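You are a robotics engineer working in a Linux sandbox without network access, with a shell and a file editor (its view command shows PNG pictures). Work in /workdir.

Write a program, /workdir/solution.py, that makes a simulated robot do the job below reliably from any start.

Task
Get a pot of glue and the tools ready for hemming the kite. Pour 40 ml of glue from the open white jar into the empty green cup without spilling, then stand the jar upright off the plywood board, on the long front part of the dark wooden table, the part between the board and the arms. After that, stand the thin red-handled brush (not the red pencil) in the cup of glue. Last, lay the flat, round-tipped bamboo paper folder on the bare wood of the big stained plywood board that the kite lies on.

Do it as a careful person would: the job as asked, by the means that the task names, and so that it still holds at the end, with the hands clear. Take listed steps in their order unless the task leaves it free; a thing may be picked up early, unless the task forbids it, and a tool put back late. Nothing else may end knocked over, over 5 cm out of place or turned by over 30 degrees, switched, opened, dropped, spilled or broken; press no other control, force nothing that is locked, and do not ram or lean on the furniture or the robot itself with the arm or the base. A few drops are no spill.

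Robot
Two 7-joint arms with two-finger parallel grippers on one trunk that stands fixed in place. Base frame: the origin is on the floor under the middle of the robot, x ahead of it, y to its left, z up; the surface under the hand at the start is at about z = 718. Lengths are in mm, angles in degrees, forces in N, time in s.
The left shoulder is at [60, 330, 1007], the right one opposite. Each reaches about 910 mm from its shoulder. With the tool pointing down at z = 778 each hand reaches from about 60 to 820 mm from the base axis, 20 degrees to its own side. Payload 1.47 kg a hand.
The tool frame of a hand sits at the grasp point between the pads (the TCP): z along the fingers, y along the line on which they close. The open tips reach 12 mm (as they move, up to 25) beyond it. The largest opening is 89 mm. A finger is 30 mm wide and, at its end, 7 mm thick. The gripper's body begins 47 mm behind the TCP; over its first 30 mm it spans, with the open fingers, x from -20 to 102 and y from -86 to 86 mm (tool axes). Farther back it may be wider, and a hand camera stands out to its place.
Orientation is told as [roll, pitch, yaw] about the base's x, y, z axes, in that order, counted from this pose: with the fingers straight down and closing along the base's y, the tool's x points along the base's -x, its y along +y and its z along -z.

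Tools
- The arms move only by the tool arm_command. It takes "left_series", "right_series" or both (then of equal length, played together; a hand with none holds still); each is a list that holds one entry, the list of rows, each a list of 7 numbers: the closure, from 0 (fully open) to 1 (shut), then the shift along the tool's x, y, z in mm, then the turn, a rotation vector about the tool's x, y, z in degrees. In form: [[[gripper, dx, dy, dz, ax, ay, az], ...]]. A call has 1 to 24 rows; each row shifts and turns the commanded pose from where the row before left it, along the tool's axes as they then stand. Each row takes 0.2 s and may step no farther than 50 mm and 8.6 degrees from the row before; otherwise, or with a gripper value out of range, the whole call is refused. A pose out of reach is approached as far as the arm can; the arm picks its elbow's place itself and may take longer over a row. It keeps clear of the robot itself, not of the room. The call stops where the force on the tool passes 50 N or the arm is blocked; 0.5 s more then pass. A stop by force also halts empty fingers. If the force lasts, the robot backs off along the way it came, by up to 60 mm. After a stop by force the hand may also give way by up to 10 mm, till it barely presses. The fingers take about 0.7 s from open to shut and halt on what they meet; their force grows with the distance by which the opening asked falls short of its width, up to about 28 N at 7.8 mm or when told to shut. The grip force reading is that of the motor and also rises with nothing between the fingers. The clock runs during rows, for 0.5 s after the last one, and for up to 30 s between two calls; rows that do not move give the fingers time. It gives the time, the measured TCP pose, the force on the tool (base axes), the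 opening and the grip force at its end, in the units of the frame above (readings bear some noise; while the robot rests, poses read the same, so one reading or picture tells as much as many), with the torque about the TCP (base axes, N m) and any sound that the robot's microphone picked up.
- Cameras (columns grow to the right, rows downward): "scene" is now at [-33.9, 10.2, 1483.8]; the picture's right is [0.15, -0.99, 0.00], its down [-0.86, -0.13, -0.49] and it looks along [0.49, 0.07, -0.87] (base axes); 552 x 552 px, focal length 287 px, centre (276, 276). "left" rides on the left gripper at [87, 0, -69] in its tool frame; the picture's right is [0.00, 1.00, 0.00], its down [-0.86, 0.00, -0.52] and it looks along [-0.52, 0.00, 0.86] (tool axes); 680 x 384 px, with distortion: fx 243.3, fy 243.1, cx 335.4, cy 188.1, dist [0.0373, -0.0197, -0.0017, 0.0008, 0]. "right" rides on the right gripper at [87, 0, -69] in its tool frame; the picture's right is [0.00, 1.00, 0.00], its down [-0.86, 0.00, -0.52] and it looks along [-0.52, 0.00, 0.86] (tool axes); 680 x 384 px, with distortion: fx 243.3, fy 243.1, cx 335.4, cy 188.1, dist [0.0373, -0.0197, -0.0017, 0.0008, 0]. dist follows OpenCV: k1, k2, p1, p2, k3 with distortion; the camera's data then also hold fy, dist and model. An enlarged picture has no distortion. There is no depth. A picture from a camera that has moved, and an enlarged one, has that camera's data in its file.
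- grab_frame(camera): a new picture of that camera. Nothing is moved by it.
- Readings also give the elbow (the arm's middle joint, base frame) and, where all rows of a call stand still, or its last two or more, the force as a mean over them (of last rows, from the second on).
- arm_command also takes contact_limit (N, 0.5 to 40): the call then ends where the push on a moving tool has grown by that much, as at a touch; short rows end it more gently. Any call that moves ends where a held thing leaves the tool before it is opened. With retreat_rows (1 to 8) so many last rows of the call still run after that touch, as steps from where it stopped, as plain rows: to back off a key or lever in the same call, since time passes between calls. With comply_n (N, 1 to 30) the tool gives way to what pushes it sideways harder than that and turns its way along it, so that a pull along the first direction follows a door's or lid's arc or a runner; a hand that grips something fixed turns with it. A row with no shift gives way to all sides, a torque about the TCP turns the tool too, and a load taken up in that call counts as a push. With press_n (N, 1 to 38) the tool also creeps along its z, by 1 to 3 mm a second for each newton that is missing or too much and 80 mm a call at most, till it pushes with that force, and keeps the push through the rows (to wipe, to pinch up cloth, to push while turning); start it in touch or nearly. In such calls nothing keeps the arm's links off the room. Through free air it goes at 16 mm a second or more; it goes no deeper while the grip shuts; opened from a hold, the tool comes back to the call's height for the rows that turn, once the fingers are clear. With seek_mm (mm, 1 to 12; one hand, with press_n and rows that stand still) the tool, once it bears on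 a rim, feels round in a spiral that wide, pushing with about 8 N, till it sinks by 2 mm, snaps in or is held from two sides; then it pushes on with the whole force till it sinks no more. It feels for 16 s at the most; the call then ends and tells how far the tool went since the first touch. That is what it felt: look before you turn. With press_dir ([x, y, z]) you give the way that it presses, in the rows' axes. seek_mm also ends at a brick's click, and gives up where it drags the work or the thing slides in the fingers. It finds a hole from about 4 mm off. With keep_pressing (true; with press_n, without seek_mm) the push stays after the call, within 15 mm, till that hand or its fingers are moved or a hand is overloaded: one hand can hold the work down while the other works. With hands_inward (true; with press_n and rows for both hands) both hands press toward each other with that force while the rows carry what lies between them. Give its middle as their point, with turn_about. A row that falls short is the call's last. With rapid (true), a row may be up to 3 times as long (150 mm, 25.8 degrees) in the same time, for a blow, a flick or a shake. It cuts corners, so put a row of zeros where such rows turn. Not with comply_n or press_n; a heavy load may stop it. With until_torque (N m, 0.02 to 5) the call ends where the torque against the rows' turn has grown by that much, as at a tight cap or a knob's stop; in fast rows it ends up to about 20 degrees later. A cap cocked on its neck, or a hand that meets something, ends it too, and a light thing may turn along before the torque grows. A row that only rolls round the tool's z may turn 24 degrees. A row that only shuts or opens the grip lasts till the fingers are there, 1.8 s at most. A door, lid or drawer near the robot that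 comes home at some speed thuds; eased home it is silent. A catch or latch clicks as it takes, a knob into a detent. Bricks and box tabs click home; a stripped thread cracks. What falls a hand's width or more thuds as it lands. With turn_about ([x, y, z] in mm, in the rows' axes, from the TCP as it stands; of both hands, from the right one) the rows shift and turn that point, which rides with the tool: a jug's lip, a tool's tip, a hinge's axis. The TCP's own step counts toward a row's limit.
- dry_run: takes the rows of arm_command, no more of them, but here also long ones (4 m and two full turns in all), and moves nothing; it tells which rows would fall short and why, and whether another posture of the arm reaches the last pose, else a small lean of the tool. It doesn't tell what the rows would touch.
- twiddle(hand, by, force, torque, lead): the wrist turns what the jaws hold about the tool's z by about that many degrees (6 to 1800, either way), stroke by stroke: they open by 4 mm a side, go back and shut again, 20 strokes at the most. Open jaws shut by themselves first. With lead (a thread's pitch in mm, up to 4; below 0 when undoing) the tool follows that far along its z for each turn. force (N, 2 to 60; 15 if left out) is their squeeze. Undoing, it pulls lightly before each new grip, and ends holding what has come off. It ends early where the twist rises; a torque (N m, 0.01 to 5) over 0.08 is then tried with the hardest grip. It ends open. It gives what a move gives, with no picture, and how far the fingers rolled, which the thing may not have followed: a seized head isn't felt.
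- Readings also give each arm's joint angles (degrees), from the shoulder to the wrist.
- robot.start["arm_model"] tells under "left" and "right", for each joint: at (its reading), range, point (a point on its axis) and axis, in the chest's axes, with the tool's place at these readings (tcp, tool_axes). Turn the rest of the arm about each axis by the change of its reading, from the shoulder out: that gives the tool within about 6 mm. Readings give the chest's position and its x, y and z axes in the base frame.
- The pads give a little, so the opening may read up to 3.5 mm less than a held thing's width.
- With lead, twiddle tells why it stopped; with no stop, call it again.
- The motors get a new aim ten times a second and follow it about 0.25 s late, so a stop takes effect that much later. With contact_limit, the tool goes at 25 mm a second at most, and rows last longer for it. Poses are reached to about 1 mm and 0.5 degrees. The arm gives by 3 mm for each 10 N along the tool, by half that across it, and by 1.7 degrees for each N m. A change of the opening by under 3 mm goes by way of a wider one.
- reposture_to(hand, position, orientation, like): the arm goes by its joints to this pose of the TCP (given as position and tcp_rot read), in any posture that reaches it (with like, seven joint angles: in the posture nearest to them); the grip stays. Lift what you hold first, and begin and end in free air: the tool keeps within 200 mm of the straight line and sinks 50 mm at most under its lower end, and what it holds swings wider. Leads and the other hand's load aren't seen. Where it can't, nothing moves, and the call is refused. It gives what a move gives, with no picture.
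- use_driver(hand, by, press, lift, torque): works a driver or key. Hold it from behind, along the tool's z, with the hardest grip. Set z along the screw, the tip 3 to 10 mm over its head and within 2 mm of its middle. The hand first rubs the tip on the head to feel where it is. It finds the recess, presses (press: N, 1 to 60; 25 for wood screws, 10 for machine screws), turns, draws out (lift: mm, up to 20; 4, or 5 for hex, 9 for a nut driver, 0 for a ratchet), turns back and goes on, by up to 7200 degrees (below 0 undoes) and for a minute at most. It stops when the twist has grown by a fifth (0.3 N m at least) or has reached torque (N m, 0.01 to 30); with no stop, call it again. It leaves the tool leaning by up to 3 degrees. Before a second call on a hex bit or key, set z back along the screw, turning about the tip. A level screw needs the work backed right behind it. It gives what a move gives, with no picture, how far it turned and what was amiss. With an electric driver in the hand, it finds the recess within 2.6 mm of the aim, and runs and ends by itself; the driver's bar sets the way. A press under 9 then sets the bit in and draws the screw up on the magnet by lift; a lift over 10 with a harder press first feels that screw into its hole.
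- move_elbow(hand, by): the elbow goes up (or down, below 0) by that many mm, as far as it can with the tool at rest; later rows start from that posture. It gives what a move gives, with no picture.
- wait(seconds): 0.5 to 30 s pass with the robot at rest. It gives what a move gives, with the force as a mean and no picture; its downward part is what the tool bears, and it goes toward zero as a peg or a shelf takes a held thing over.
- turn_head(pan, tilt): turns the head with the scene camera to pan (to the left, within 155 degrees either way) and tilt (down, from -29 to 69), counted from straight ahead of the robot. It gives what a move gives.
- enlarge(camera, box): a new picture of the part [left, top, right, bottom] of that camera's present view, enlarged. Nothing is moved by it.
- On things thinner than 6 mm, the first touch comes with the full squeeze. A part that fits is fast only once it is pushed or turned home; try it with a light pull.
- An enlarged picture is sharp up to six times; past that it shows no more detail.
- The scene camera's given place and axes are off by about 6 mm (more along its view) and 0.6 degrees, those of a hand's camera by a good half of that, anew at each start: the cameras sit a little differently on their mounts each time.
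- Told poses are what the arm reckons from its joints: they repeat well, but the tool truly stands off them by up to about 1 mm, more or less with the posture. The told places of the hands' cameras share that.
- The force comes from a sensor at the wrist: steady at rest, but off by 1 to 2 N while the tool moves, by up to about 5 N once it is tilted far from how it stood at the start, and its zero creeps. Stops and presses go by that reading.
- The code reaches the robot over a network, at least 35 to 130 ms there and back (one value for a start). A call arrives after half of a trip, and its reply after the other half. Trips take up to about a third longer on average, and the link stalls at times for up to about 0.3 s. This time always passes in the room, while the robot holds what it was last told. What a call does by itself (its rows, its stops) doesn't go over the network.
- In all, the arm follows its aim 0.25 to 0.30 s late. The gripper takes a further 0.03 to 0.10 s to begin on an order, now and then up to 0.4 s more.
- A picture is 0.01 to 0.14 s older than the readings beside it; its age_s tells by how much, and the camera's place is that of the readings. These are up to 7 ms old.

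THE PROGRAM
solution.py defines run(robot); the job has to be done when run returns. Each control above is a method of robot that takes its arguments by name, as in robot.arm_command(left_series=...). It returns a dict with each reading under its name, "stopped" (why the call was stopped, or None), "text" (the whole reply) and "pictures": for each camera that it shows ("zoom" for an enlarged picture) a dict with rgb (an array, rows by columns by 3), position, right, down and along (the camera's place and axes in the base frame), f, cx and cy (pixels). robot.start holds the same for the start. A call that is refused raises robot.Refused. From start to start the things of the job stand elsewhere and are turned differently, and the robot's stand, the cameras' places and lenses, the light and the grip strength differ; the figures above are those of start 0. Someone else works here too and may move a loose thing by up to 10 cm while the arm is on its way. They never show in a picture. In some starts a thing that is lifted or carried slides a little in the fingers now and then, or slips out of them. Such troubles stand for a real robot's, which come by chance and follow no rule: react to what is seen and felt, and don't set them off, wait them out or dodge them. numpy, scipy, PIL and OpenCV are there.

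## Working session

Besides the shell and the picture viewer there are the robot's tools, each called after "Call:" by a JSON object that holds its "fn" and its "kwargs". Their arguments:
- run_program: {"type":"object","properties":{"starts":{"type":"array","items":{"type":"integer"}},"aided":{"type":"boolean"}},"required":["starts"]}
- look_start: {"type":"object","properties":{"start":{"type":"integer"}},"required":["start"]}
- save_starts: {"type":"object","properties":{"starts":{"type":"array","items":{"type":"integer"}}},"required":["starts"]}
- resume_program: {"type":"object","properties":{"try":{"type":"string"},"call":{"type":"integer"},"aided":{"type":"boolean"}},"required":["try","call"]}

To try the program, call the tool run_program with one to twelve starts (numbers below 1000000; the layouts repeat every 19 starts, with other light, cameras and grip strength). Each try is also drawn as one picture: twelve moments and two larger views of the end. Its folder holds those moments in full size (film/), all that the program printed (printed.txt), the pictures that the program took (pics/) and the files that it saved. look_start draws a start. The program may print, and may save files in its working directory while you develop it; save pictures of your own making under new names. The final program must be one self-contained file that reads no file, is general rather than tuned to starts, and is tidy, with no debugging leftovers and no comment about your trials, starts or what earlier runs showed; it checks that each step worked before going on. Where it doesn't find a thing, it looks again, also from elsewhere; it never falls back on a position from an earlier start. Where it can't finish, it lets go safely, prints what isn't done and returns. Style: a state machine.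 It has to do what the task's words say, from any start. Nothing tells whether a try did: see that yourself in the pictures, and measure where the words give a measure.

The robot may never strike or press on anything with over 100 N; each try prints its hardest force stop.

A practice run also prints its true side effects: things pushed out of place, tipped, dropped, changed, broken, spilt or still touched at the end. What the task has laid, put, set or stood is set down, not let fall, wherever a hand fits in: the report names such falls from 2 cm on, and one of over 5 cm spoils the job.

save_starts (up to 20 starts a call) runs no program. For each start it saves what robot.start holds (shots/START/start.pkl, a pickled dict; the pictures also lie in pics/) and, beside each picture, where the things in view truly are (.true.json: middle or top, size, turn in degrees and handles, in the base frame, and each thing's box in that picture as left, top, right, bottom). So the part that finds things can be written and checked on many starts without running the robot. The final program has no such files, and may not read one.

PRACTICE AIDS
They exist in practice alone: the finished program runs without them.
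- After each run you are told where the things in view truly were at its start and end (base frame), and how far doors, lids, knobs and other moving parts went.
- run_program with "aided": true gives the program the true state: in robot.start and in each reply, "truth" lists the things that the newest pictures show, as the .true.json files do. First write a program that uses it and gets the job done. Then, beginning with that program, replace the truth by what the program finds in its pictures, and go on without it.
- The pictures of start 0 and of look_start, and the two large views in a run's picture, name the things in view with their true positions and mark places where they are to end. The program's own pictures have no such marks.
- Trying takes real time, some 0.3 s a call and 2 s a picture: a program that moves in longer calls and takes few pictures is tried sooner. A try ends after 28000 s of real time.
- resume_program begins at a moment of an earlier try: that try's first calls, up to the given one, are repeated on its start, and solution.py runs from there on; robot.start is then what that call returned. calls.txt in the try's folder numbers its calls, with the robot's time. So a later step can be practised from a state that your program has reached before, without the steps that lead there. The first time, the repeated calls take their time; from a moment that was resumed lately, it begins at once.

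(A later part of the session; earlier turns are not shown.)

```bash
cd /workdir/dev; cat src/c_arm*; cat src/d_plan*
```

```text
# ---------------------------------------------------------------- arms

def hand_spheres(opening):
    """The hand as spheres (x, y, z, radius) in the tool frame."""
    spheres = [(0, 0, -72, 26), (-42, 0, -97, 22), (93, 0, -76, 20), (65, 0, -105, 12),
               (0, 0, -180, 42), (0, 0, -225, 45), (0, 0, -262, 48)]
    for s in (-1, 1):
        spheres += [(0, s * (opening / 2 + 2), z, 14) for z in (8, -10, -26)]
        spheres += [(0, s * (40 + 0.36 * opening), -58, 15), (0, s * (24 + 0.42 * opening), -38, 14),
                    (12, s * 40, -59, 14), (-12, s * 40, -59, 14),
                    (0, s * 28, -72, 26), (0, s * 22, -105, 33), (0, s * 15, -135, 38)]
    return np.array(spheres, float)


def rod_spheres(one_end, other_end, radius):
    return np.column_stack([np.linspace(one_end, other_end, 10), np.full(10, radius)])


def finger_reach(opening):
    """How far the finger tips stand out beyond the TCP."""
    return 25.0 - 13.0 * (opening / 89.0) ** 3


def least_gap(centres, radii, columns):
    """The least gap between spheres and upright columns (x, y, radius, top)."""
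    columns = np.asarray(columns, float)
    beside = np.linalg.norm(centres[:, None, :2] - columns[:, :2], axis=2) - columns[:, 2]
    above = centres[:, 2:] - columns[:, 3]
    return (np.hypot(np.maximum(beside, 0), np.maximum(above, 0)) - radii[:, None]).min()


def clearance(poses, spheres, columns):
    """The least gap between the columns and spheres that are carried through the poses."""
    columns = np.array(columns, float)
    return min(least_gap(in_room(pose, spheres[:, :3]), spheres[:, 3], columns)
               for pose in subdivide(poses[0], poses, 20, 10))


class Link:
    """The robot, with its latest readings."""

    def __init__(self, robot):
        self.robot = robot
        self.readings = dict(robot.start)

    @property
    def time(self):
        return self.readings["time"]

    def call(self, control, **arguments):
        try:
            reply = getattr(self.robot, control)(**arguments)
        except self.robot.Refused as refusal:
            raise Refusal(f"{control} was refused: {refusal}") from None
        self.readings.update(reply)
        return reply

    def wait(self, seconds):
        self.call("wait", seconds=seconds)

    def enlarge(self, camera, frame, points):
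        """An enlarged picture of the part of the camera's view that holds the points."""
        height, width = frame.rgb.shape[:2]
        uv = frame.project(points)
        low = np.clip(uv.min(0), 0, [width - 40, height - 40])
        high = np.clip(uv.max(0), low + 40, [width, height])
        box = [int(v) for v in (*low, *high)]
        return Picture(self.call("enlarge", camera=camera, box=box)["pictures"]["zoom"])


class Arm:
    """One arm: its kinematics, its moves, its gripper and its camera."""

    FULL_OPENING = 89.0
    SPARE_TRAVEL = np.radians([8, 8, 8, 2, 8, 8, 8])
    LEAST_BEND = math.radians(26)
    # Spheres of the forearm: back from the wrist, out along the wrist's hinge, radius.
    FOREARM = np.array([(0, 0, 48), (0, 55, 50), (60, 55, 45), (120, 45, 48), (190, 10, 58), (260, 0, 60)], float)

    def __init__(self, link, name):
        self.link, self.name = link, name
        self.side = 1 if name == "left" else -1
        start = link.robot.start
        model, chest = start["arm_model"][name], np.array(start["chest position"])
        self.rest = np.radians(model["at"])
        self.limits = np.radians(model["range"])
        self.axes = np.array([unit(np.array(axis)) for axis in model["axis"]])
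        self.crosses = np.array([np.cross(np.eye(3), axis) for axis in self.axes])
        self.points = np.array(model["point"]) + chest
        self.home = Pose(np.array(model["tcp"]) + chest, np.array(model["tool_axes"]).T)
        self.shoulder = self.points[1]
        self.closure = 0.0
        self.lens = Picture(start["pictures"][name])
        self.lens_place = in_tool(self.pose, self.lens.position)
        self.lens_axes = self.pose.R.T @ self.lens.axes
        self.lens_aside = 0.0

    def reading(self, what):
        return self.link.readings[f"{self.name}_{what}"]

    @property
    def pose(self):
        turned = Rotation.from_euler("xyz", self.reading("tcp_rot"), degrees=True).as_matrix()
        return Pose(np.array(self.reading("position"), float), turned @ TOOL_DOWN)

    @property
    def joints(self):
        return np.radians(self.reading("joint angles"))

    @property
    def opening(self):
        return self.reading("gripper_width")

    def bearing(self, point):
        return heading_of(point - self.shoulder)

    def above(self, pose):
        """The pose in free air over the given one, neither far from its own shoulder nor near the other."""
        other = self.shoulder * [1, -1, 1]
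        inward = -np.clip(apart(pose.p, self.shoulder) - 640, 0, 110) * level(self.bearing(pose.p))
        clear = max(0.0, 240 - apart(pose.p, other)) * level(heading_of(pose.p - other))
        return raised(shifted(pose, inward + clear), FREE_Z)

    def forward(self, q):
        """The tool's pose, the joints' axes and points on these axes, at the joint angles q."""
        R, t = np.eye(3), np.zeros(3)
        axes, points = np.empty((7, 3)), np.empty((7, 3))
        for i, angle in enumerate(q - self.rest):
            axes[i], points[i] = R @ self.axes[i], R @ self.points[i] + t
            K = self.crosses[i]
            R = R @ (np.eye(3) + math.sin(angle) * K + (1 - math.cos(angle)) * K @ K)
            t = points[i] - R @ self.points[i]
        return Pose(R @ self.home.p + t, R @ self.home.R), axes, points

    def forearm_gap(self, q, columns):
        """The least gap between the forearm and the table or the columns."""
        _, axes, points = self.forward(q)
        centres, radii = points[5] + self.side * self.FOREARM[:, :2] @ axes[4:6], self.FOREARM[:, 2]
        return min(least_gap(centres, radii, columns), (centres[:, 2] - radii).min() - BOARD_Z)

    def ease(self, q):
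        """How far the posture is from the joints' stops and from a stretched elbow; below 0 it is too near."""
        spare = np.minimum(q - self.limits[:, 0], self.limits[:, 1] - q) - self.SPARE_TRAVEL
        return min(spare.min(), q[3] - self.LEAST_BEND)

    def solve(self, goal, q, rounds, weights=np.ones(7)):
        """Joint angles near q that reach the goal, or None."""
        for _ in range(rounds):
            pose, axes, points = self.forward(q)
            error = np.r_[(goal.p - pose.p) / 300, turn_vector(goal.R @ pose.R.T)]
            if np.linalg.norm(error) < 2e-3:
                return np.radians(wrap(np.degrees(q)))
            J = np.vstack([np.cross(axes, pose.p - points).T / 300, axes.T])
            step = weights * (J.T @ np.linalg.solve((J * weights) @ J.T + 1e-3 * np.eye(6), error))
            q = q + step * min(1.0, 0.4 / np.abs(step).max())
        return None

    def posture(self, goal):
        """A posture for the goal with the elbow up and the wrist bent its roomy way, or None."""
        swing = -self.side * self.bearing(goal.p)
        weights = np.array([1, 1, 0.1, 1, 1, 1, 4.0])
        for twist, (lift, bend, roll) in product((0, 35, -35), ((30, 95, 0), (30, 95, 80), (30, 95, -80), (-20, 140, 0))):
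            q = self.solve(goal, np.radians([swing - twist, lift, twist, bend, roll, 60, -1.5 * roll]), 40, weights)
            if q is not None and self.ease(q) > 0 and math.degrees(q[5]) > 12 and abs(math.degrees(q[2])) < 60:
                return q
        return None

    def trace(self, q, poses, columns):
        """The posture after following the poses from q; None where the arm could not, or its forearm is in the way."""
        if q is None:
            return None
        least_ease, least_room = min(0.0, self.ease(q) - 0.05), min(40.0, self.forearm_gap(q, columns) - 2)
        for pose in subdivide(self.forward(q)[0], poses, 50, 12):
            reached = self.solve(pose, q, 12)
            if reached is None or np.abs(reached - q).max() > 1.0:
                return None
            q = reached
            if self.ease(q) < least_ease or self.forearm_gap(q, columns) < least_room:
                return None
        return q

    def rows(self, path):
        rows, last = [], self.pose
        for pose in path:
            spin = np.degrees(turn_vector(last.R.T @ pose.R))
            rows.append([self.closure, *in_tool(last, pose.p).tolist(), *spin.tolist()])
            last = pose
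        return rows

    def send(self, rows, **options):
        return self.link.call("arm_command", **{f"{self.name}_series": [rows]}, **options)["stopped"]

    def can_follow(self, poses):
        """Ask the robot whether the arm reaches all of the poses from where it is."""
        reply = self.link.call("dry_run", **{f"{self.name}_series": [self.rows(poses)]})
        return not any("would fall short" in name for name in reply)

    def follow(self, poses, step, turn, options):
        path = subdivide(self.pose, poses, step, turn)
        for first in range(0, len(path), 24):
            stopped = self.send(self.rows(path[first:first + 24]), **options)
            if stopped:
                raise Blocked(f"the {self.name} arm was stopped: {stopped}")

    def is_at(self, goal, distance, angle):
        return np.linalg.norm(self.pose.p - goal.p) < distance and angle_between(self.pose.R, goal.R) < angle

    def move(self, *poses, step=40.0, turn=8.0, **options):
        """Follow the poses in straight lines and make sure of arriving."""
        self.follow(poses, step, turn, options)
        if self.is_at(poses[-1], 20, 8) and not self.is_at(poses[-1], 5, 2.5):
            self.follow(poses[-1:], 5, 2, options)
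        if not self.is_at(poses[-1], 6, 3):
            raise Blocked(f"the {self.name} arm fell short of its goal")

    def rise(self, back=0.0):
        """Back off along the fingers and go up into free air; ending a little short of it does no harm."""
        if back:
            self.follow([backed_off(self.pose, back)], 15, 8, {})
        if self.pose.p[2] < FREE_Z - 5:
            self.follow([self.above(self.pose)], 30, 8, {})
        if self.pose.p[2] < FREE_Z - 40:
            raise Blocked(f"the {self.name} arm did not get clear of the table")

    def touch_down(self, z, slack):
        """Creep down until the tool meets something, which has to happen within `slack` of the height z."""
        for _ in range(5):
            depths = np.arange(1.4, self.pose.p[2] - z + slack + 6, 1.4)[:24]
            met = self.send(self.rows(shifted(self.pose, -depth * UP) for depth in depths), contact_limit=3.5)
            if self.pose.p[2] < z - slack:
                raise Setback(f"the {self.name} hand did not meet the surface")
            if met and self.pose.p[2] < z + slack:
                return
        raise Blocked(f"the {self.name} hand met something above the surface")

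    def swing_to(self, goal, q):
        """Go to the goal in the posture q; both ends must be well above everything."""
        try:
            self.reposture(goal, q)
        except Refusal:
            halfway = Pose(at_height((goal.p + self.pose.p) / 2, 1080.0), tool_axes(self.bearing(goal.p), 90))
            self.reposture(halfway, self.posture(halfway))
            self.reposture(goal, q)

    def reposture(self, goal, q):
        orientation = Rotation.from_matrix(goal.R @ TOOL_DOWN).as_euler("xyz", degrees=True)
        like = {} if q is None else {"like": np.degrees(q).tolist()}
        reply = self.link.call("reposture_to", hand=self.name, position=goal.p.tolist(),
                               orientation=orientation.tolist(), **like)
        if reply["stopped"]:
            raise Blocked(f"the {self.name} arm was stopped: {reply['stopped']}")
        if not self.is_at(goal, 15, 6):
            raise Blocked(f"the {self.name} arm fell short of its goal")

    def set_opening(self, opening):
        self.closure = float(np.clip(1 - opening / self.FULL_OPENING, 0, 1))
        self.send([[self.closure, 0, 0, 0, 0, 0, 0]])

    def look(self, points):
        """An enlarged picture of the points from the hand's camera, which sits `lens_aside` off its told place."""
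        pose = self.pose
        self.lens.position, self.lens.axes = in_room(pose, self.lens_place), pose.R @ self.lens_axes
        picture = self.link.enlarge(self.name, self.lens, points)
        picture.position += self.lens_aside * pose.R[:, 1]
        return picture

    def park(self):
        """Go to the side, out of the head camera's sight of the work."""
        goal = Pose(np.array([400.0, 670.0 * self.side, 1080.0]), tool_axes(0, 90))
        if np.linalg.norm(self.pose.p - goal.p) > 20:
            self.swing_to(goal, self.posture(goal))

    def viewing_pose(self, target, heading, dip, distance):
        """The tool pose that puts the target in the upper middle of the camera's view."""
        R = tool_axes(heading, dip)
        sight = R @ self.lens_axes @ unit(np.array([0.0, -0.3, 1.0]))
        return Pose(target - distance * sight - R @ self.lens_place, R)


class Head:
    """The camera on the head; `correction` is added to its told place."""

    def __init__(self, link):
        self.link = link
        self.frame = None
        self.correction = np.zeros(3)

    def aim(self, point):
        eye = Picture(self.link.robot.start["pictures"]["scene"]).position
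        tilt = math.degrees(math.atan2(eye[2] - point[2], apart(point, eye)))
        self.link.call("turn_head", pan=heading_of(point - eye), tilt=tilt)
        self.frame = Picture(self.link.call("grab_frame", camera="scene")["pictures"]["scene"])

    def look(self, points):
        picture = self.link.enlarge("scene", self.frame, points - self.correction)
        picture.position += self.correction
        return picture
# ---------------------------------------------------------------- planning

Route = namedtuple("Route", "arm poses first_posture last_posture")
LIFTS, BENDS = (0, 45, 100, 180), (0, 90, -90, 180, -180, 280, -280)


def route(arm, poses, columns, posture=None):
    """The poses as a route if the arm can follow them, from the posture given or from one that suits."""
    first = arm.posture(poses[0]) if posture is None else posture
    last = arm.trace(first, poses, columns)
    return None if last is None else Route(arm, poses, first, last)


def held_pose(hold, place, heading, tilt):
    """The tool pose that puts the held point at the place, the held thing tilted forward."""
    R = tool_axes(heading, hold.dip + tilt)
    return Pose(place - R @ hold.point, R)


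def sideways(arm, point, angle):
    """The heading that turns from the arm's line of reach toward the other arm."""
    return arm.bearing(point) - arm.side * angle


def take_routes(arms, postures, approaches, opening, columns, onward):
    """Ways to a grasp from which the thing can be carried on; roomy ones come first."""
    spheres = hand_spheres(opening)
    options = [(clearance(poses, spheres, columns), arm, posture, poses)
               for rank in zip(*map(approaches, arms)) for arm, posture, poses in zip(arms, postures, rank)]
    for gap, arm, posture, poses in sorted(options, key=lambda option: -min(option[0] // 8, 3)):
        found = route(arm, poses, columns, posture) if gap > 4 else None
        if found and any(onward(arm, found.last_posture, shifted(poses[-1], CARRY_HEIGHT * UP))):
            yield found


def glide(start, goal, lift, bend, spin):
    """A path from one pose to another that arches up by `lift`, bows to the left by `bend` and turns by `spin`."""
    left, shares = level(heading_of(goal.p - start.p) + 90), np.linspace(0, 1, 9)
    return [Pose(start.p + k * (goal.p - start.p) + bend * bow * left + lift * math.sqrt(bow) * UP,
                 tool_axes(facing(start) + k * spin, dip_of(start) + k * (dip_of(goal) - dip_of(start))))
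            for k, bow in zip(shares, np.sin(math.pi * shares))]


def carry_routes(arm, posture, start, endings, spheres, columns, has_room=lambda ending: True):
    """Ways to carry a thing over the table to one of the endings, which are lists of poses.

    Low and short ways and early endings come first.
    """
    room = min(30, clearance([start], spheres, columns) - 2)
    nearest_x = min(start.p[0], WORK_AREA[0, 0]) - 5

    @cache
    def is_usable(index):
        ending = endings[index]
        return clearance(ending[:1], spheres, columns) > room and has_room(ending) and route(arm, ending, columns)

    options = []
    for index, (goal, *_) in enumerate(endings):
        turn, descent = wrap(facing(goal) - facing(start)), max(0.0, start.p[2] - goal.p[2])
        for lift, bend, spin in product(LIFTS, BENDS, (turn, turn - math.copysign(360, turn))):
            cost = max(lift - descent / 2, lift / 10) / 4 + abs(bend) / 45 + abs(spin) / 70 + 12 * index / len(endings)
            options.append((cost, index, lift, bend, spin))
    for _, index, *shape in sorted(options):
        if is_usable(index):
            path = glide(start, endings[index][0], *shape)
            if min(pose.p[0] for pose in path) > nearest_x and clearance(path, spheres, columns) > room:
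                yield route(arm, path + endings[index], columns, posture)


def lip_of(hold):
    return Hold(hold.point + JAR_MOUTH * tool_axes(0, hold.dip)[0], hold.dip)


def jar_spheres(hold):
    axis = tool_axes(0, hold.dip)[2]
    jar = rod_spheres(hold.point - 25 * axis, hold.point - (JAR_HEIGHT - 18) * axis, JAR_RADIUS + 3)
    return np.vstack([hand_spheres(2 * JAR_RADIUS), jar])


JAR_HOLD = Hold((JAR_HEIGHT - JAR_GRIP_HEIGHT) * tool_axes(0, JAR_GRIP_DIP)[2], JAR_GRIP_DIP)


def jar_approaches(arm, jar):
    for angle in (35, 50, 20, 65, 80, 5, 95, -30, -50):
        heading = sideways(arm, jar.at, angle)
        grasp = Pose(jar.at + JAR_GRIP_HEIGHT * UP, tool_axes(heading, JAR_GRIP_DIP))
        lookout = shifted(raised(grasp, FREE_Z), -170 * level(heading))
        yield [lookout, backed_off(grasp, 85), backed_off(grasp, 52), grasp]


def lip_height(tilt):
    """How high above the table the lip has to be for the jar's side to clear the cup."""
    return CUP_HEIGHT + np.interp(tilt, [0, 30, 50, 60, 70, 80, 90], [115, 100, 64, 47, 36, 28, 23])


def pour_pose(hold, cup, heading, tilt, higher=0.0):
    """The tilted jar with its lip a little beyond the middle of the cup, since slow glue creeps back under it."""
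    lip = cup.at + (lip_height(tilt) + higher) * UP + np.interp(tilt, [DRY_TILT, 85], [3, 11]) * level(heading)
    return held_pose(lip_of(hold), lip, heading, tilt)


POURING = ((DRY_TILT, 30), (DRY_TILT, 0), (80, 0), (95, 0), (108, 0))


def pour_routes(arm, posture, start, hold, cup, columns):
    """Upright and low to a lookout before the cup, and from there on to pouring."""
    endings = []
    for heading in (sideways(arm, cup.at, angle) for angle in (75, 90, 60, 105, 45)):
        lookout = held_pose(hold, cup.at - 150 * level(heading) + (JAR_HEIGHT + CARRY_HEIGHT) * UP, heading, 0)
        endings.append([lookout] + [pour_pose(hold, cup, heading, *stage) for stage in POURING])
    return carry_routes(arm, posture, start, endings, jar_spheres(hold), columns)


def jar_down_routes(arm, hold, places, columns, room, tilt):
    """Ways to stand the jar on one of the places and to leave it with that much room around the open hand."""
    endings = []
    for place, heading in places:
        down = held_pose(hold, place + JAR_HEIGHT * UP, heading, tilt)
        back = backed_off(down, 85)
        endings.append([shifted(down, CARRY_HEIGHT * UP), down, back, arm.above(back)])
    return carry_routes(arm, arm.joints, arm.pose, endings, jar_spheres(hold), columns,
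                        lambda ending: clearance(ending, hand_spheres(Arm.FULL_OPENING), columns) > room)


def flat_approach(arm, point, heading, dip, opening):
    """From above until the finger tips stand on the surface on either side of the point."""
    R = tool_axes(heading, dip)
    tips = at_height(point, TABLE_Z + 1 + 8 * abs(math.cos(math.radians(dip))))
    grasp = Pose(tips - finger_reach(opening) * R[:, 2], R)
    return [arm.above(grasp), shifted(grasp, 45 * UP), grasp]


def handle_approaches(arm, brush, opening):
    point = brush.at - (BRUSH_LENGTH / 2 - BRUSH_GRIP) * brush.along
    return [flat_approach(arm, point, heading_of(-brush.along), dip, opening) for dip in (90, 102, 78)]


def brush_hold(lifted):
    """The hold of the brush by its tip, once it is lifted straight up."""
    dip = dip_of(lifted) - 90
    return Hold(BRUSH_DEPTH * UP + (BRUSH_GRIP - BRUSH_LENGTH) * tool_axes(0, dip)[2], dip)


def brush_poses(hold, cup, heading, stages):
    """The poses for stages given as the tip's offset from the cup, its height, and the brush's lean."""
    return [held_pose(hold, cup.at + ahead * level(heading) + z * UP, heading, lean) for ahead, z, lean in stages]


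BRUSH_TO_LOOKOUT = ((-330, CARRY_HEIGHT + 5, 90), (-230, 60, 50))
BRUSH_TO_RIM = ((-120, CUP_HEIGHT + 35, 28), (-2, CUP_HEIGHT + 30, 14))
BRUSH_TO_FLOOR = ((-8, 40, 19), (-14, CUP_FLOOR + 5, 26))


def brush_routes(arm, posture, start, hold, cup, folder, columns):
    """Ways into the cup, which is the first column; those that lean the handle away from the folder come first."""
    def crowding(heading):
        return max(0.0, 170 - apart(cup.at + 70 * level(heading), folder.at)) if folder else 0.0

    rod = rod_spheres(hold.point, hold.point + BRUSH_LENGTH * tool_axes(0, hold.dip)[2], BRUSH_WIDTH)
    spheres, endings = np.vstack([hand_spheres(BRUSH_WIDTH), rod]), []
    for heading in sorted((sideways(arm, cup.at, angle) for angle in (70, 85, 55, 100, 40, -60, -80)), key=crowding):
        poses = brush_poses(hold, cup, heading, BRUSH_TO_LOOKOUT + BRUSH_TO_RIM + BRUSH_TO_FLOOR)
        if clearance(poses[1:], spheres, columns[1:]) > 15:
            raise_by = max(0.0, 30 - clearance(poses[:2], spheres, columns[1:]))
            endings.append([shifted(poses[0], raise_by * UP), *poses[1:], backed_off(poses[-1], 70)])
    return carry_routes(arm, posture, start, endings, spheres, columns)


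def middle_approaches(arm, thing, opening):
    return [flat_approach(arm, thing.at + shift * thing.along, heading_of(way * thing.along), dip, opening)
            for dip, shift, way in product((90, 70), (0, 25, -25, 45, -45), (1, -1))]


def middle_hold(lifted, thing):
    """The hold of a flat thing by the middle of its underside, once it is lifted straight up."""
    return Hold(in_tool(lifted, at_height(thing.at, TABLE_Z + 1 + CARRY_HEIGHT)), dip_of(lifted))


def board_routes(arm, posture, start, hold, places, columns):
    """Ways to lay a long flat thing on one of the places."""
    half = (FOLDER_LENGTH / 2 - 8) * tool_axes(0, hold.dip)[0]
    rod = rod_spheres(hold.point - half, hold.point + half, FOLDER_WIDTH / 2 + 2)
    spheres, endings = np.vstack([hand_spheres(50), rod]), []
    for place in places:
        headings = (heading_of(place.along), heading_of(-place.along))
        for heading in sorted(headings, key=lambda heading: abs(wrap(heading - facing(start)))):
            down = held_pose(hold, place.at, heading, 0)
            endings.append([shifted(down, CARRY_HEIGHT * UP), down, arm.above(down)])
    return carry_routes(arm, posture, start, endings, spheres, columns,
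                        lambda ending: clearance(ending[1:], spheres, columns) > 25)
```

```bash
cd /workdir/dev; sed -n 1,330p src/e_job*
```

```text
# ---------------------------------------------------------------- the job

class State(Enum):
    SURVEY = auto()
    TAKE_JAR = auto()
    BRING_JAR = auto()
    POUR = auto()
    CHECK_LEVEL = auto()
    SET_JAR_DOWN = auto()
    TAKE_BRUSH = auto()
    MOVE_BRUSH = auto()
    BRING_BRUSH = auto()
    STAND_BRUSH = auto()
    TAKE_FOLDER = auto()
    LAY_FOLDER = auto()
    RECOVER = auto()
    PUT_BACK = auto()
    GIVE_UP = auto()
    DONE = auto()


Step = namedtuple("Step", "words take carry release")
STEPS = {
    "glue": Step("pour the glue into the cup", State.TAKE_JAR, State.BRING_JAR, State.SET_JAR_DOWN),
    "jar": Step("stand the jar on the table", State.TAKE_JAR, State.SET_JAR_DOWN, State.SET_JAR_DOWN),
    "brush": Step("stand the brush in the cup", State.TAKE_BRUSH, State.BRING_BRUSH, State.PUT_BACK),
    "folder": Step("lay the folder on the board", State.TAKE_FOLDER, State.LAY_FOLDER, State.PUT_BACK),
}

Grip = namedtuple("Grip", "opening width slack")
GRIPS = {"jar": Grip(Arm.FULL_OPENING, 62, 12), "brush": Grip(38, BRUSH_WIDTH, 4.5), "folder": Grip(50, FOLDER_WIDTH, 6)}


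class Job:
    """The state machine: each state is a method that returns the next state."""

    TRIES, TRIES_PER_HOLD = 16, 4

    def __init__(self, robot):
        self.link = Link(robot)
        self.head = Head(self.link)
        self.arms = [Arm(self.link, "right"), Arm(self.link, "left")]
        self.state = State.SURVEY
        self.done = dict.fromkeys(STEPS, False)
        self.tries, self.blocks = Counter(), Counter()
        self.things, self.surfaces = {}, None
        self.held = self.hold = self.grasp = self.grasp_posture = self.lens_error = None
        self.recoveries = 0
        self.heading, self.lean = 0.0, level(0)
        self.glue, self.deepest_tilt, self.dose_tilt = 0.0, 0.0, DOSE_TILT
        self.tilts, self.pour_ends = self.pouring_tilts(), 0.0

    @property
    def step(self):
        return next((name for name in STEPS if not self.done[name]), None)

    def perform(self, state):
        return getattr(self, state.name.lower())()

    def run(self):
        while self.state is not State.DONE:
            if self.tries[self.step] > self.TRIES:
                self.state = State.GIVE_UP
            try:
                self.state = self.perform(self.state)
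            except Setback as setback:
                print(f"{self.state.name}: {setback}")
                self.tries[self.step] += setback.tries
                has_slipped = self.held is not None and not self.is_holding(self.held)
                self.blocks[self.state] += isinstance(setback, Blocked) and not has_slipped
                self.state = STEPS[self.step].release if isinstance(setback, BadHold) else State.RECOVER

    # ---- looking

    def glimpse(self, name, overview):
        """Find a thing in the overview and then in a closer picture from the head; or None."""
        rough = FINDERS[name](overview, WORK_AREA)
        if rough is None:
            return None
        area = square_around(rough.at, 130)
        return FINDERS[name](self.head.look(corners(area, 100)), area)

    def other_views(self):
        """Pictures of the work area part by part: from the head, then from a free hand above it."""
        for area in quarters(WORK_AREA):
            yield self.head.look(corners(area, 100)), area
        for area, arm in product(quarters(WORK_AREA), self.arms):
            middle = area.mean(0)
            pose = arm.viewing_pose(middle, arm.bearing(middle), 70, 400)
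            if not (self.held and arm is self.arm) and arm.posture(pose) is not None:
                arm.swing_to(pose, arm.posture(pose))
                picture = arm.look(corners(area, 100))
                arm.park()
                yield picture, area

    def locate(self, name, overview):
        findings = (FINDERS[name](picture, area) for picture, area in self.other_views())
        thing = self.glimpse(name, overview) or next(filter(None, findings), None)
        if thing is None:
            raise Lost(f"the {name} was not found")
        self.things[name] = thing
        return thing

    def confirm(self, name, reach, others=()):
        """Find a thing again with the hand's camera, and the others too where they show."""
        area = square_around(self.things[name].at, reach + 100)
        picture = self.arm.look(corners(area, 100))
        seen = FINDERS[name](picture, area)
        if seen is None:
            raise Blocked(f"the {name} does not show where it was")
        if apart(seen.at, self.things[name].at) > reach:
            raise Setback(f"the {name} has moved")
        self.things[name] = seen
        for other in others:
            near = FINDERS[other](picture, square_around(self.things[other].at, 35))
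            self.things[other] = near or self.things[other]
        return seen

    def align_head(self, cup):
        """Correct the head camera's place by the cup, which the hand has just seen from close by."""
        area = square_around(cup.at, 70)
        seen = find_cup(self.head.look(corners(area, 100)), area)
        if seen and apart(seen.at, cup.at) < 40:
            self.head.correction += cup.at - seen.at

    def survey(self):
        """Look over the table with the arms out of the way, check what is done and choose what comes next."""
        for arm in self.arms:
            arm.park()
        self.head.aim(WORK_AREA.mean(0))
        overview = self.head.look(corners(WORK_AREA, 100))
        self.surfaces = Surfaces(overview)
        cup, jar = self.locate("cup", overview), self.locate("jar", overview)
        self.done["jar"] = self.done["jar"] and self.surfaces.is_on_table(jar)
        if self.done["glue"]:
            self.done["brush"] = is_brush_in_cup(self.head.look(corners(square_around(cup.at, 60), 150)), cup)
        if self.step == "brush":
            self.locate("brush", overview)
        if self.step in ("folder", None):
            folder = self.locate("folder", overview)
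            self.done["folder"] = self.done["folder"] and self.surfaces.is_on_board(folder)
        else:
            self.things["folder"] = self.glimpse("folder", overview)
        if self.step is None:
            print(f"All done; the level of the glue in the cup reads {self.glue:.0f} ml.")
            return State.DONE
        self.tries[self.step] += 1
        return STEPS[self.step].take

    # ---- choosing a way

    def columns(self, with_jar=True):
        """What stands up from the table, as upright columns; the cup comes first."""
        cup, jar = self.things["cup"].at, self.things["jar"].at
        columns = [(*cup[:2], CUP_RIM, TABLE_Z + CUP_HEIGHT)] + self.surfaces.columns()
        if with_jar:
            columns.append((*jar[:2], JAR_RADIUS, BOARD_Z + JAR_HEIGHT))
        if self.done["brush"]:
            columns += [(*(cup + out * self.lean)[:2], 0.3 * out, TABLE_Z + 50 + 1.25 * out) for out in (40, 60, 80)]
        return columns

    def pick(self, routes, from_here):
        """The best route, or a later one if moves of this state were blocked before; or None."""
        usable = (found for found in routes if found and (not from_here or found.arm.can_follow(found.poses)))
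        best = list(islice(usable, 1 + self.blocks[self.state]))
        return best[self.blocks[self.state] % len(best)] if best else None

    def choose(self, routes, from_here=True):
        found = self.pick(routes, from_here)
        if found is None:
            raise NoWay("no way was found")
        return found

    # ---- taking and holding

    def is_holding(self, name):
        return self.arm.closure == 1 and abs(self.arm.opening - GRIPS[name].width) < GRIPS[name].slack

    def check_hold(self):
        if not self.is_holding(self.held):
            raise Setback(f"the {self.held} has left the fingers")

    def grip(self, name):
        self.arm.set_opening(0)
        if not self.is_holding(name):
            raise Setback(f"the fingers did not close on the {name}")
        self.grasp, self.grasp_posture, self.recoveries = self.arm.pose, self.arm.joints, 0

    def lift(self, name):
        self.held = name
        self.arm.move(shifted(self.grasp, 15 * UP), step=5)
        self.check_hold()
        self.arm.move(shifted(self.grasp, CARRY_HEIGHT * UP), step=15)
        self.check_hold()

    def let_go(self):
        self.arm.set_opening(GRIPS[self.held].opening)
        self.held = None

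    def plan_from_above(self, name, approaches, onward):
        """Bring an open hand over the thing and plan the grasp from what that hand sees."""
        def routes(arms, postures):
            return take_routes(arms, postures, approaches, GRIPS[name].opening, self.columns(name != "jar"), onward)

        for _ in range(2):
            found = self.choose(routes(self.arms, [None, None]), from_here=False)
            if found.arm is not self.arm:
                self.arm.park()
            self.arm = found.arm
            self.arm.swing_to(found.poses[0], found.first_posture)
            self.arm.set_opening(GRIPS[name].opening)
            self.confirm(name, 120, [other for other in ("cup", "jar") if other != name])
            found = self.pick(routes([self.arm], [self.arm.joints]), from_here=True)
            if found:
                return found.poses
        raise Blocked(f"the {name} cannot be reached")

    def close_in(self, name, approaches, onward):
        """Come near the thing in stages, making sure at each that it is still there; give the grasp."""
        lookout, *stages, grasp = self.plan_from_above(name, approaches, onward)
        planned = seen = self.things[name]
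        self.arm.move(lookout, shifted(stages[0], 30 * UP))
        for stage in stages:
            self.arm.move(shifted(stage, seen.at - planned.at), step=15, contact_limit=4)
            seen = self.confirm(name, 14)
            agreement = 1.0 if name == "jar" else seen.along @ planned.along
            if (abs(agreement) if name == "folder" else agreement) < 0.97:
                raise Setback(f"the {name} has turned")
        return shifted(grasp, seen.at - planned.at)

    def pick_up_flat(self, name, approaches, onward):
        """Feel for the surface beside a flat thing, pinch it and lift it a little."""
        opening, width, _ = GRIPS[name]
        grasp = self.close_in(name, lambda arm: approaches(arm, self.things[name], opening), onward)
        self.arm.move(shifted(grasp, 15 * UP), step=15)
        self.arm.touch_down(grasp.p[2], 7)
        self.arm.move(shifted(self.arm.pose, (finger_reach(width) - finger_reach(opening) + 1.2) * UP))
        self.grip(name)
        self.lift(name)

    def take_to_board(self, name):
        """Pick up a flat thing so that it can be laid on the board."""
        places = self.surfaces.places_on_board()
        self.pick_up_flat(name, middle_approaches, lambda arm, posture, lifted: board_routes(
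            arm, posture, lifted, middle_hold(lifted, self.things[name]), places, self.columns()))
        self.hold = middle_hold(self.arm.pose, self.things[name])

    def lay_on_board(self):
        arm = self.arm
        routes = board_routes(arm, arm.joints, arm.pose, self.hold, self.surfaces.places_on_board(), self.columns())
        *way, down, _ = self.choose(routes).poses
        arm.move(*way, shifted(down, 14 * UP), step=25, turn=7)
        self.check_hold()
        arm.touch_down(down.p[2], 8)
        self.check_hold()
        arm.move(shifted(arm.pose, 0.7 * UP))
        self.let_go()
        arm.rise(back=30)

    # ---- the glue

    def see_jar(self):
        """How the jar sits in the fingers, allowing for the camera's error; or None."""
        pose = self.arm.pose
        picture = self.arm.look(in_room(pose, list(product((25, 65), (-42, 42), (-55, 25)))))
        return find_held_jar(picture, Pose(in_room(pose, self.lens_error), pose.R))

    def follow_jar(self):
        """Make sure that the jar is held and follow it if it has slid or turned; tell whether its mouth showed."""
        self.check_hold()
        hold = self.see_jar()
        if hold and np.linalg.norm(hold.point - self.hold.point) > 7.5:
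            # The picture tells a small turn poorly from a slide, so only a part of it is believed.
            self.hold = Hold(hold.point, hold.dip - np.clip(0.6 * (hold.dip - JAR_GRIP_DIP), -4, 4))
        return hold is not None

    def watch_jar(self):
        """Make sure that the jar is held well enough for pouring; before the glue runs, any slide is worth a new grasp."""
        allowed = 0 if self.deepest_tilt < FIRST_TILT + 3 and self.tries[self.step] < 5 else 12
        if not self.follow_jar() or np.linalg.norm(self.hold.point - JAR_HOLD.point) > allowed:
            raise BadHold("the jar has slid in the fingers")

    def pour_routes(self, arm, posture, start):
        return pour_routes(arm, posture, start, self.hold, self.things["cup"], self.columns(with_jar=False))

    def take_jar(self):
        self.hold, self.lens_error = JAR_HOLD, np.zeros(3)
        grasp = self.close_in("jar", lambda arm: jar_approaches(arm, self.things["jar"]), self.pour_routes)
        self.arm.move(grasp, step=10, contact_limit=4)
        self.grip("jar")
        seen = self.see_jar()
        if seen is None or np.linalg.norm(seen.point - JAR_HOLD.point) > 15:
            raise Setback("the jar does not stand in the middle of the fingers")
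        self.arm.lens_aside -= seen.point[1]
        self.lens_error = (seen.point - JAR_HOLD.point) * [1, 0, 1]
        self.lift("jar")
        return STEPS[self.step].carry

    def tilt_jar(self, *tilts, turn, higher=0.0):
        poses = [pour_pose(self.hold, self.things["cup"], self.heading, tilt, higher) for tilt in tilts]
        self.arm.move(*poses, step=20, turn=turn)

    def read_level(self):
        """Measure the glue in the cup, which must still stand under the jar; tell whether the level showed."""
        expected = self.things["cup"].at + CUP_HEIGHT * UP
        picture = self.arm.look(circle(expected, CUP_RIM + 10, around(12)))
        rim = find_rim(picture, expected)
        if rim is None or apart(rim, expected) > 13:
            raise Setback("the cup is not where it was")
        glue = glue_in_cup(picture, rim)
        if glue is not None:
            self.glue = glue
        return glue is not None

    def bring_jar(self):
        arm = self.arm
        self.watch_jar()
        poses = self.choose(self.pour_routes(arm, arm.joints, arm.pose)).poses
        self.heading = facing(poses[-1])
        arm.move(*poses[:-len(POURING)], step=25, turn=7)
        self.watch_jar()
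        self.confirm("cup", 120)
        self.tilt_jar(DRY_TILT, turn=5, higher=30)
        self.confirm("cup", 20)
        self.tilt_jar(DRY_TILT, turn=4)
        self.watch_jar()
        self.confirm("cup", 12)
        self.read_level()
        if not self.tilts or self.deepest_tilt > self.dose_tilt or self.glue > GLUE_ML + 1:
```

```bash
cd /workdir/dev; sed -n 331,560p src/e_job*; cat src/z_log*; cat data.py
```

```text
            return State.CHECK_LEVEL
        self.tilts = self.pouring_tilts()
        return State.POUR

    def pouring_tilts(self):
        """Steadily on to the tilt that gives the dose, and staying there till the flow dies down.

        Glue that has once stopped clings to the lip and runs again only at a deeper tilt than before.
        """
        nudge = min(self.deepest_tilt, self.dose_tilt) + 6
        onset = [nudge] if nudge > self.dose_tilt else np.linspace(FIRST_TILT, self.dose_tilt, 7)
        return [*onset, self.dose_tilt, self.dose_tilt]

    def jar_tilt(self):
        return dip_of(self.arm.pose) - self.hold.dip

    def pour(self):
        """Go on to the next tilt, or keep the last one till its time is up; watch the jar, the cup and the level."""
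        tilt = self.tilts.pop(0)
        if self.jar_tilt() < 70:
            self.pour_ends = self.link.time + SECONDS_TO_FLOW + SECONDS_PER_TILT * len(self.tilts)
            self.tilt_jar(70, *[on for on in (82, 90) if on < tilt - 5], tilt - 2.5, turn=3)
        self.deepest_tilt = max(self.deepest_tilt, tilt)
        self.tilt_jar(tilt, turn=1.05 if tilt > self.jar_tilt() else 4)
        self.watch_jar()
        if self.read_level() and self.glue > GLUE_ML + 14:
            self.tilts = []
        elif not self.tilts and self.link.time < self.pour_ends:
            self.tilts = [tilt]
        return State.POUR if self.tilts else State.CHECK_LEVEL

    def check_level(self):
        """Stop the flow and measure the glue at rest; pour more if it is too little."""
        self.tilt_jar(*[back for back in (80, 70) if back < self.jar_tilt()], DRY_TILT, turn=4)
        self.link.wait(1.5)
        if not self.read_level():
            raise Setback("the level of the glue does not show")
        if self.glue > GLUE_ML - 5:
            self.done["glue"] = True
            return State.SET_JAR_DOWN
        if self.dose_tilt > LAST_TILT:
            print("The jar gives no more glue.")
            return State.GIVE_UP
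        if not self.tilts:
            self.dose_tilt += min(0.7 * (GLUE_ML - self.glue) / ML_PER_DEGREE, 5)
        self.tilts = self.pouring_tilts()
        return State.POUR

    def right_jar(self):
        """Bring the jar upright with its lip staying over the same spot, so that drips follow the rest."""
        pose, tilt = self.arm.pose, self.jar_tilt()
        lip = in_room(pose, lip_of(self.hold).point)
        higher = max(0.0, lip[2] - TABLE_Z - lip_height(tilt))
        spot = Thing(at_height(lip, TABLE_Z))
        if tilt > 25:
            self.arm.move(*[pour_pose(self.hold, spot, facing(pose), back, max(higher, 15 * (back < 60)))
                            for back in (80, 62, 50, 30, 0) if back < tilt - 2], step=25, turn=5)
            self.link.wait(1.5)

    def jar_down_routes(self):
        """To the table's front part once the glue is poured; till then rather back to where the jar stood.

        A jar that has turned too far in the fingers is set on the edge of its base.
        """
        arm, columns = self.arm, self.columns(with_jar=False)
        spots = self.surfaces.places_for_jar(self.things["cup"], self.things["folder"], arm.side)
        onward = [(spot, sideways(arm, spot, angle)) for spot, angle in product(spots, (45, 30, 60, 15, 80))], 35
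        back = [(self.things["jar"].at, facing(self.grasp))], 0
        for tilt, (places, room) in product((0, 12), (onward, back) if self.done["glue"] else (back, onward)):
            yield from jar_down_routes(arm, self.hold, places, columns, room, tilt)

    def set_jar_down(self):
        arm = self.arm
        self.right_jar()
        self.follow_jar()
        *way, down, _, _ = self.choose(self.jar_down_routes()).poses
        mouth, tilt = in_room(down, self.hold.point), dip_of(down) - self.hold.dip
        arm.move(*way, step=25, turn=6)
        is_known = self.follow_jar()
        down = held_pose(self.hold, mouth, facing(down), tilt)
        if is_known:
            arm.move(shifted(down, 18 * UP), step=12, turn=4)
        arm.touch_down(down.p[2], 12 if is_known else CARRY_HEIGHT)
        self.check_hold()
        self.let_go()
        self.done["jar"] = self.done["glue"]
        arm.rise(back=85)
        return State.SURVEY

    # ---- the brush

    def brush_routes(self, arm, posture, start, hold):
        return brush_routes(arm, posture, start, hold, self.things["cup"], self.things["folder"], self.columns())

    def watch_brush(self):
        """Make sure that the brush is held and measure how; give the picture."""
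        self.check_hold()
        pose = self.arm.pose
        picture = self.arm.look(in_room(pose, list(product((75, -200), (-40, 40), [BRUSH_DEPTH]))))
        hold = find_held_brush(picture, pose)
        if hold is None:
            raise BadHold("the brush does not lie well in the fingers")
        self.hold = hold
        return picture

    def take_brush(self):
        try:
            self.pick_up_flat("brush", handle_approaches,
                              lambda arm, posture, lifted: self.brush_routes(arm, posture, lifted, brush_hold(lifted)))
        except NoWay:
            return State.MOVE_BRUSH
        return State.BRING_BRUSH

    def move_brush(self):
        """Lay a brush that cannot be taken by the end of its handle where it can."""
        self.take_to_board("brush")
        self.lay_on_board()
        return State.SURVEY

    def bring_brush(self):
        arm = self.arm
        self.watch_brush()
        poses = self.choose(self.brush_routes(arm, arm.joints, arm.pose, self.hold)).poses
        self.heading = facing(poses[-1])
        arm.move(*poses[:-5], step=25, turn=7)
        self.check_hold()
        self.align_head(self.confirm("cup", 120))
        return State.STAND_BRUSH

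    def stand_brush(self):
        arm = self.arm

        def poses(stages):
            return brush_poses(self.hold, self.things["cup"], self.heading, stages)

        self.watch_brush()
        arm.move(*poses(BRUSH_TO_RIM), step=25, turn=6)
        if not is_cup_under_brush(self.watch_brush(), arm.pose):
            raise Setback("the cup is not under the brush")
        self.lean = level(self.heading)
        arm.move(*poses(BRUSH_TO_RIM[-1:] + BRUSH_TO_FLOOR), step=8, contact_limit=4)
        self.check_hold()
        self.let_go()
        arm.rise(back=70)
        return State.SURVEY

    # ---- the folder

    def take_folder(self):
        self.take_to_board("folder")
        return State.LAY_FOLDER

    def lay_folder(self):
        self.lay_on_board()
        self.done["folder"] = True
        return State.SURVEY

    # ---- when something goes wrong

    def withdraw(self):
        """Bring the hand, with what it still holds, up into free air."""
        arm = self.arm
        if self.held and not self.is_holding(self.held):
            self.held = None
        if self.held == "jar":
            self.right_jar()
        if not self.held and arm.closure == 1 and arm.opening > 1.5:
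            arm.set_opening(min(Arm.FULL_OPENING, arm.opening + 30))
        arm.rise(back=50 if not self.held and arm.pose.p[2] < FREE_Z - 50 else 0)

    def step_aside(self):
        """Carry what is held toward the arm's own side, so that the head sees the cup."""
        arm = self.arm
        goals = (shifted(arm.pose, 200 * level(arm.side * angle)) for angle in (90, 130, 50, 170))
        found = self.pick((route(arm, [goal], self.columns(self.held != "jar"), arm.joints) for goal in goals), from_here=True)
        if found and apart(arm.pose.p, self.things["cup"].at) < 200:
            arm.move(*found.poses, step=25)

    def recover(self):
        """Get clear; then start the step afresh, or go on with what is still held."""
        self.recoveries += 1
        self.withdraw()
        if not self.held:
            return State.SURVEY
        if self.recoveries > self.TRIES_PER_HOLD:
            return STEPS[self.step].release
        if self.step in ("glue", "brush"):
            self.step_aside()
            self.locate("cup", self.head.look(corners(WORK_AREA, 100)))
        return STEPS[self.step].carry

    def put_back(self):
        """Lay the flat thing down where it was taken from and let go of it."""
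        arm = self.arm
        if apart(arm.pose.p, self.grasp.p) > 10:
            self.withdraw()
            above = arm.above(self.grasp)
            routes = carry_routes(arm, arm.joints, arm.pose, [[above]], hand_spheres(arm.opening), self.columns())
            found = self.pick(routes, from_here=True)
            if found:
                arm.move(*found.poses, step=25, turn=6)
            else:
                arm.swing_to(above, self.grasp_posture)
        arm.move(shifted(self.grasp, 35 * UP), step=20)
        arm.touch_down(self.grasp.p[2], 12)
        arm.set_opening(arm.opening + 30)
        self.held = None
        return State.RECOVER

    def give_up(self):
        print("Not done: " + "; ".join(STEPS[name].words for name in STEPS if not self.done[name]))
        try:
            if self.held and self.is_holding(self.held):
                self.perform(STEPS[self.step].release)
            self.withdraw()
        except Setback as setback:
            print(f"The hand could not be cleared: {setback}")
        return State.DONE


def run(robot):
    Job(robot).run()
# ================= logging scaffolding (practice only)
import json, os, builtins, time as _time
def print(*a):
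    with open("dbg.txt", "a") as f:
        builtins.print(*a, file=f)
    if not str(a[0]).startswith(" ") and not (len(a) > 1 and a[1] == "call"):
        builtins.print(*[str(x)[:90] for x in a])
NAMES = {"jar": "glue jar", "cup": "rinse cup", "brush": "glue brush", "folder": "bamboo paper folder"}
TRUTH = {}
LOG = []
CUR = {"n": 0}
_call = Link.call
def call(self, control, **arguments):
    CUR["n"] += 1
    reply = _call(self, control, **arguments)
    if reply.get("stopped"):
        print("   stop", CUR["n"], control, reply["stopped"][:75], reply[JOB.arm.name + "_position"], reply[JOB.arm.name + "_contact_force"])
    if control == "dry_run" and "every row" not in reply["text"]:
        print("   dry", CUR["n"], reply["text"][:250])
    for line in reply["text"].split("\n"):
        if "sound" in line or "heard" in line:
            print("   ", CUR["n"], line)
    if reply.get("pictures"):
        seen = {t["name"]: t for t in reply.get("truth", [])}
        for k, n in NAMES.items():
            if n in seen:
                old = TRUTH.get(n)
                if old and JOB.held != k and np.linalg.norm(np.array(old["centre"]) - seen[n]["centre"]) > 2:
                    print("   moved", CUR["n"], JOB.state.name, k, old["centre"], old["yaw"], "->", seen[n]["centre"], seen[n]["yaw"], seen[n]["tilt"])
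        TRUTH.update(seen)
        LOG.append(dict(n=CUR["n"], state=JOB.state.name, held=JOB.held, arm=JOB.arm.name, camera=arguments.get("camera"), done=int(sum(JOB.done.values())),
                        p=JOB.arm.pose.p.tolist(), R=JOB.arm.pose.R.tolist(), opening=JOB.arm.opening, time=self.readings["time"],
                        truth={k: seen.get(n) for k, n in {**NAMES, "board": "plywood work board"}.items()}))
        json.dump(LOG, open("log.json", "w"))
    return reply
Link.call = call
def spy(name, after):
    f = getattr(Job, name)
    def wrapped(self, *a, **k):
        r = f(self, *a, **k)
        after(self, r, *a)
        return r
    setattr(Job, name, wrapped)
def err(name, thing):
    t = TRUTH.get(NAMES[name])
    return (thing.at[:2] - (t["centre"][:2] if t else 0)).round(1) if thing else None
for _n, _f in list(FINDERS.items()):
    def _w(picture, area, f=_f, n=_n):
        r = f(picture, area)
        LOG[-1].setdefault("finds", []).append([n, area.tolist(), None if r is None else r.at.tolist()])
        json.dump(LOG, open("log.json", "w"))
        return r
    FINDERS[_n] = _w
spy("confirm", lambda self, r, name, *a: print("   confirm", CUR["n"], name, err(name, r)))
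spy("glimpse", lambda self, r, name, *a: print("   glimpse", CUR["n"], name, err(name, r)))
spy("align_head", lambda self, r, *a: print("   head", self.head.correction.round(1)))
def after_level(self, r):
    LOG[-1]["tag"] = f"{self.state.name[:4]} {self.jar_tilt():.1f} {self.glue:.1f}"
    print("   level", CUR["n"], self.state.name, f"tilt {self.jar_tilt():.1f} true", TRUTH.get("glue jar", {}).get("tilt"), f"ml {self.glue:.1f}", r, "hold", self.hold.point.round(1), round(self.hold.dip, 1))
spy("read_level", after_level)
spy("watch_brush", lambda self, r: print("   brush", CUR["n"], self.hold.point.round(1), round(self.hold.dip, 1)))
spy("take_jar", lambda self, r: print("   lens error", self.lens_error.round(1), round(self.arm.lens_aside, 1)))
def after_jar(self, r):
    t = TRUTH.get("glue jar")
    print("   jar", CUR["n"], r and (r.point.round(1).tolist(), round(float(r.dip))), t and (in_tool(self.arm.pose, t["centre"]).round().tolist(), round(dip_of(self.arm.pose) - t["tilt"])))
spy("see_jar", after_jar)
for state in State:
    if state is not State.DONE:
        def wrapped(self, f=getattr(Job, state.name.lower()), state=state):
            print(state.name, "call", CUR["n"], "t", self.link.readings["time"], "cpu", round(_time.process_time()), self.arm.name, np.round(self.arm.reading("joint angles")).astype(int).tolist(), "w", self.arm.opening)
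            return f(self)
        setattr(Job, state.name.lower(), wrapped)
def run(robot):
    global JOB
    JOB = Job(robot)
    JOB.run()
    print("END t", JOB.link.readings["time"])
import json, glob, os, sys, numpy as np, cv2
def load(f):
    p = json.load(open(f[:-4]+'.json'))
    p['rgb'] = cv2.imread(f)[:,:,::-1].copy()
    return p
def entries(pattern):
    for d in sorted(glob.glob('/workdir/runs/'+pattern)):
        if not os.path.exists(d+'/log.json'): continue
        log = json.load(open(d+'/log.json'))
        files = sorted((f for f in glob.glob(d+'/pics/*.png') if not os.path.basename(f).startswith('000')), key=lambda f:int(os.path.basename(f).split('_')[0]))
        assert len(files)==len(log), (d,len(files),len(log))
        k=0; last=None
        for e,f in zip(log,files):
            k = k+1 if e['state']==last else 0
            last=e['state']
            e['file']=f; e['k']=k; e['run']=os.path.basename(d)
            yield e
def sheet(ims, cols, out, w=None):
    H=max(i.shape[0] for i in ims); W=max(i.shape[1] for i in ims)
    rows=(len(ims)+cols-1)//cols
    S=np.zeros((rows*H,cols*W,3),np.uint8)
    for n,i in enumerate(ims):
        i=np.nan_to_num(i).clip(0,255).astype(np.uint8)
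        if i.ndim==2: i=np.dstack([i]*3)
        S[n//cols*H:n//cols*H+i.shape[0], n%cols*W:n%cols*W+i.shape[1]]=i
    if w: S=cv2.resize(S,(w,int(S.shape[0]*w/S.shape[1])),interpolation=cv2.INTER_AREA)
    cv2.imwrite(out,S[:,:,::-1])
def label(im,t):
    im=np.ascontiguousarray(np.nan_to_num(im).clip(0,255).astype(np.uint8))
    if im.ndim==2: im=np.dstack([im]*3)
    cv2.putText(im,t,(4,18),0,0.6,(255,0,255),2); return im
```

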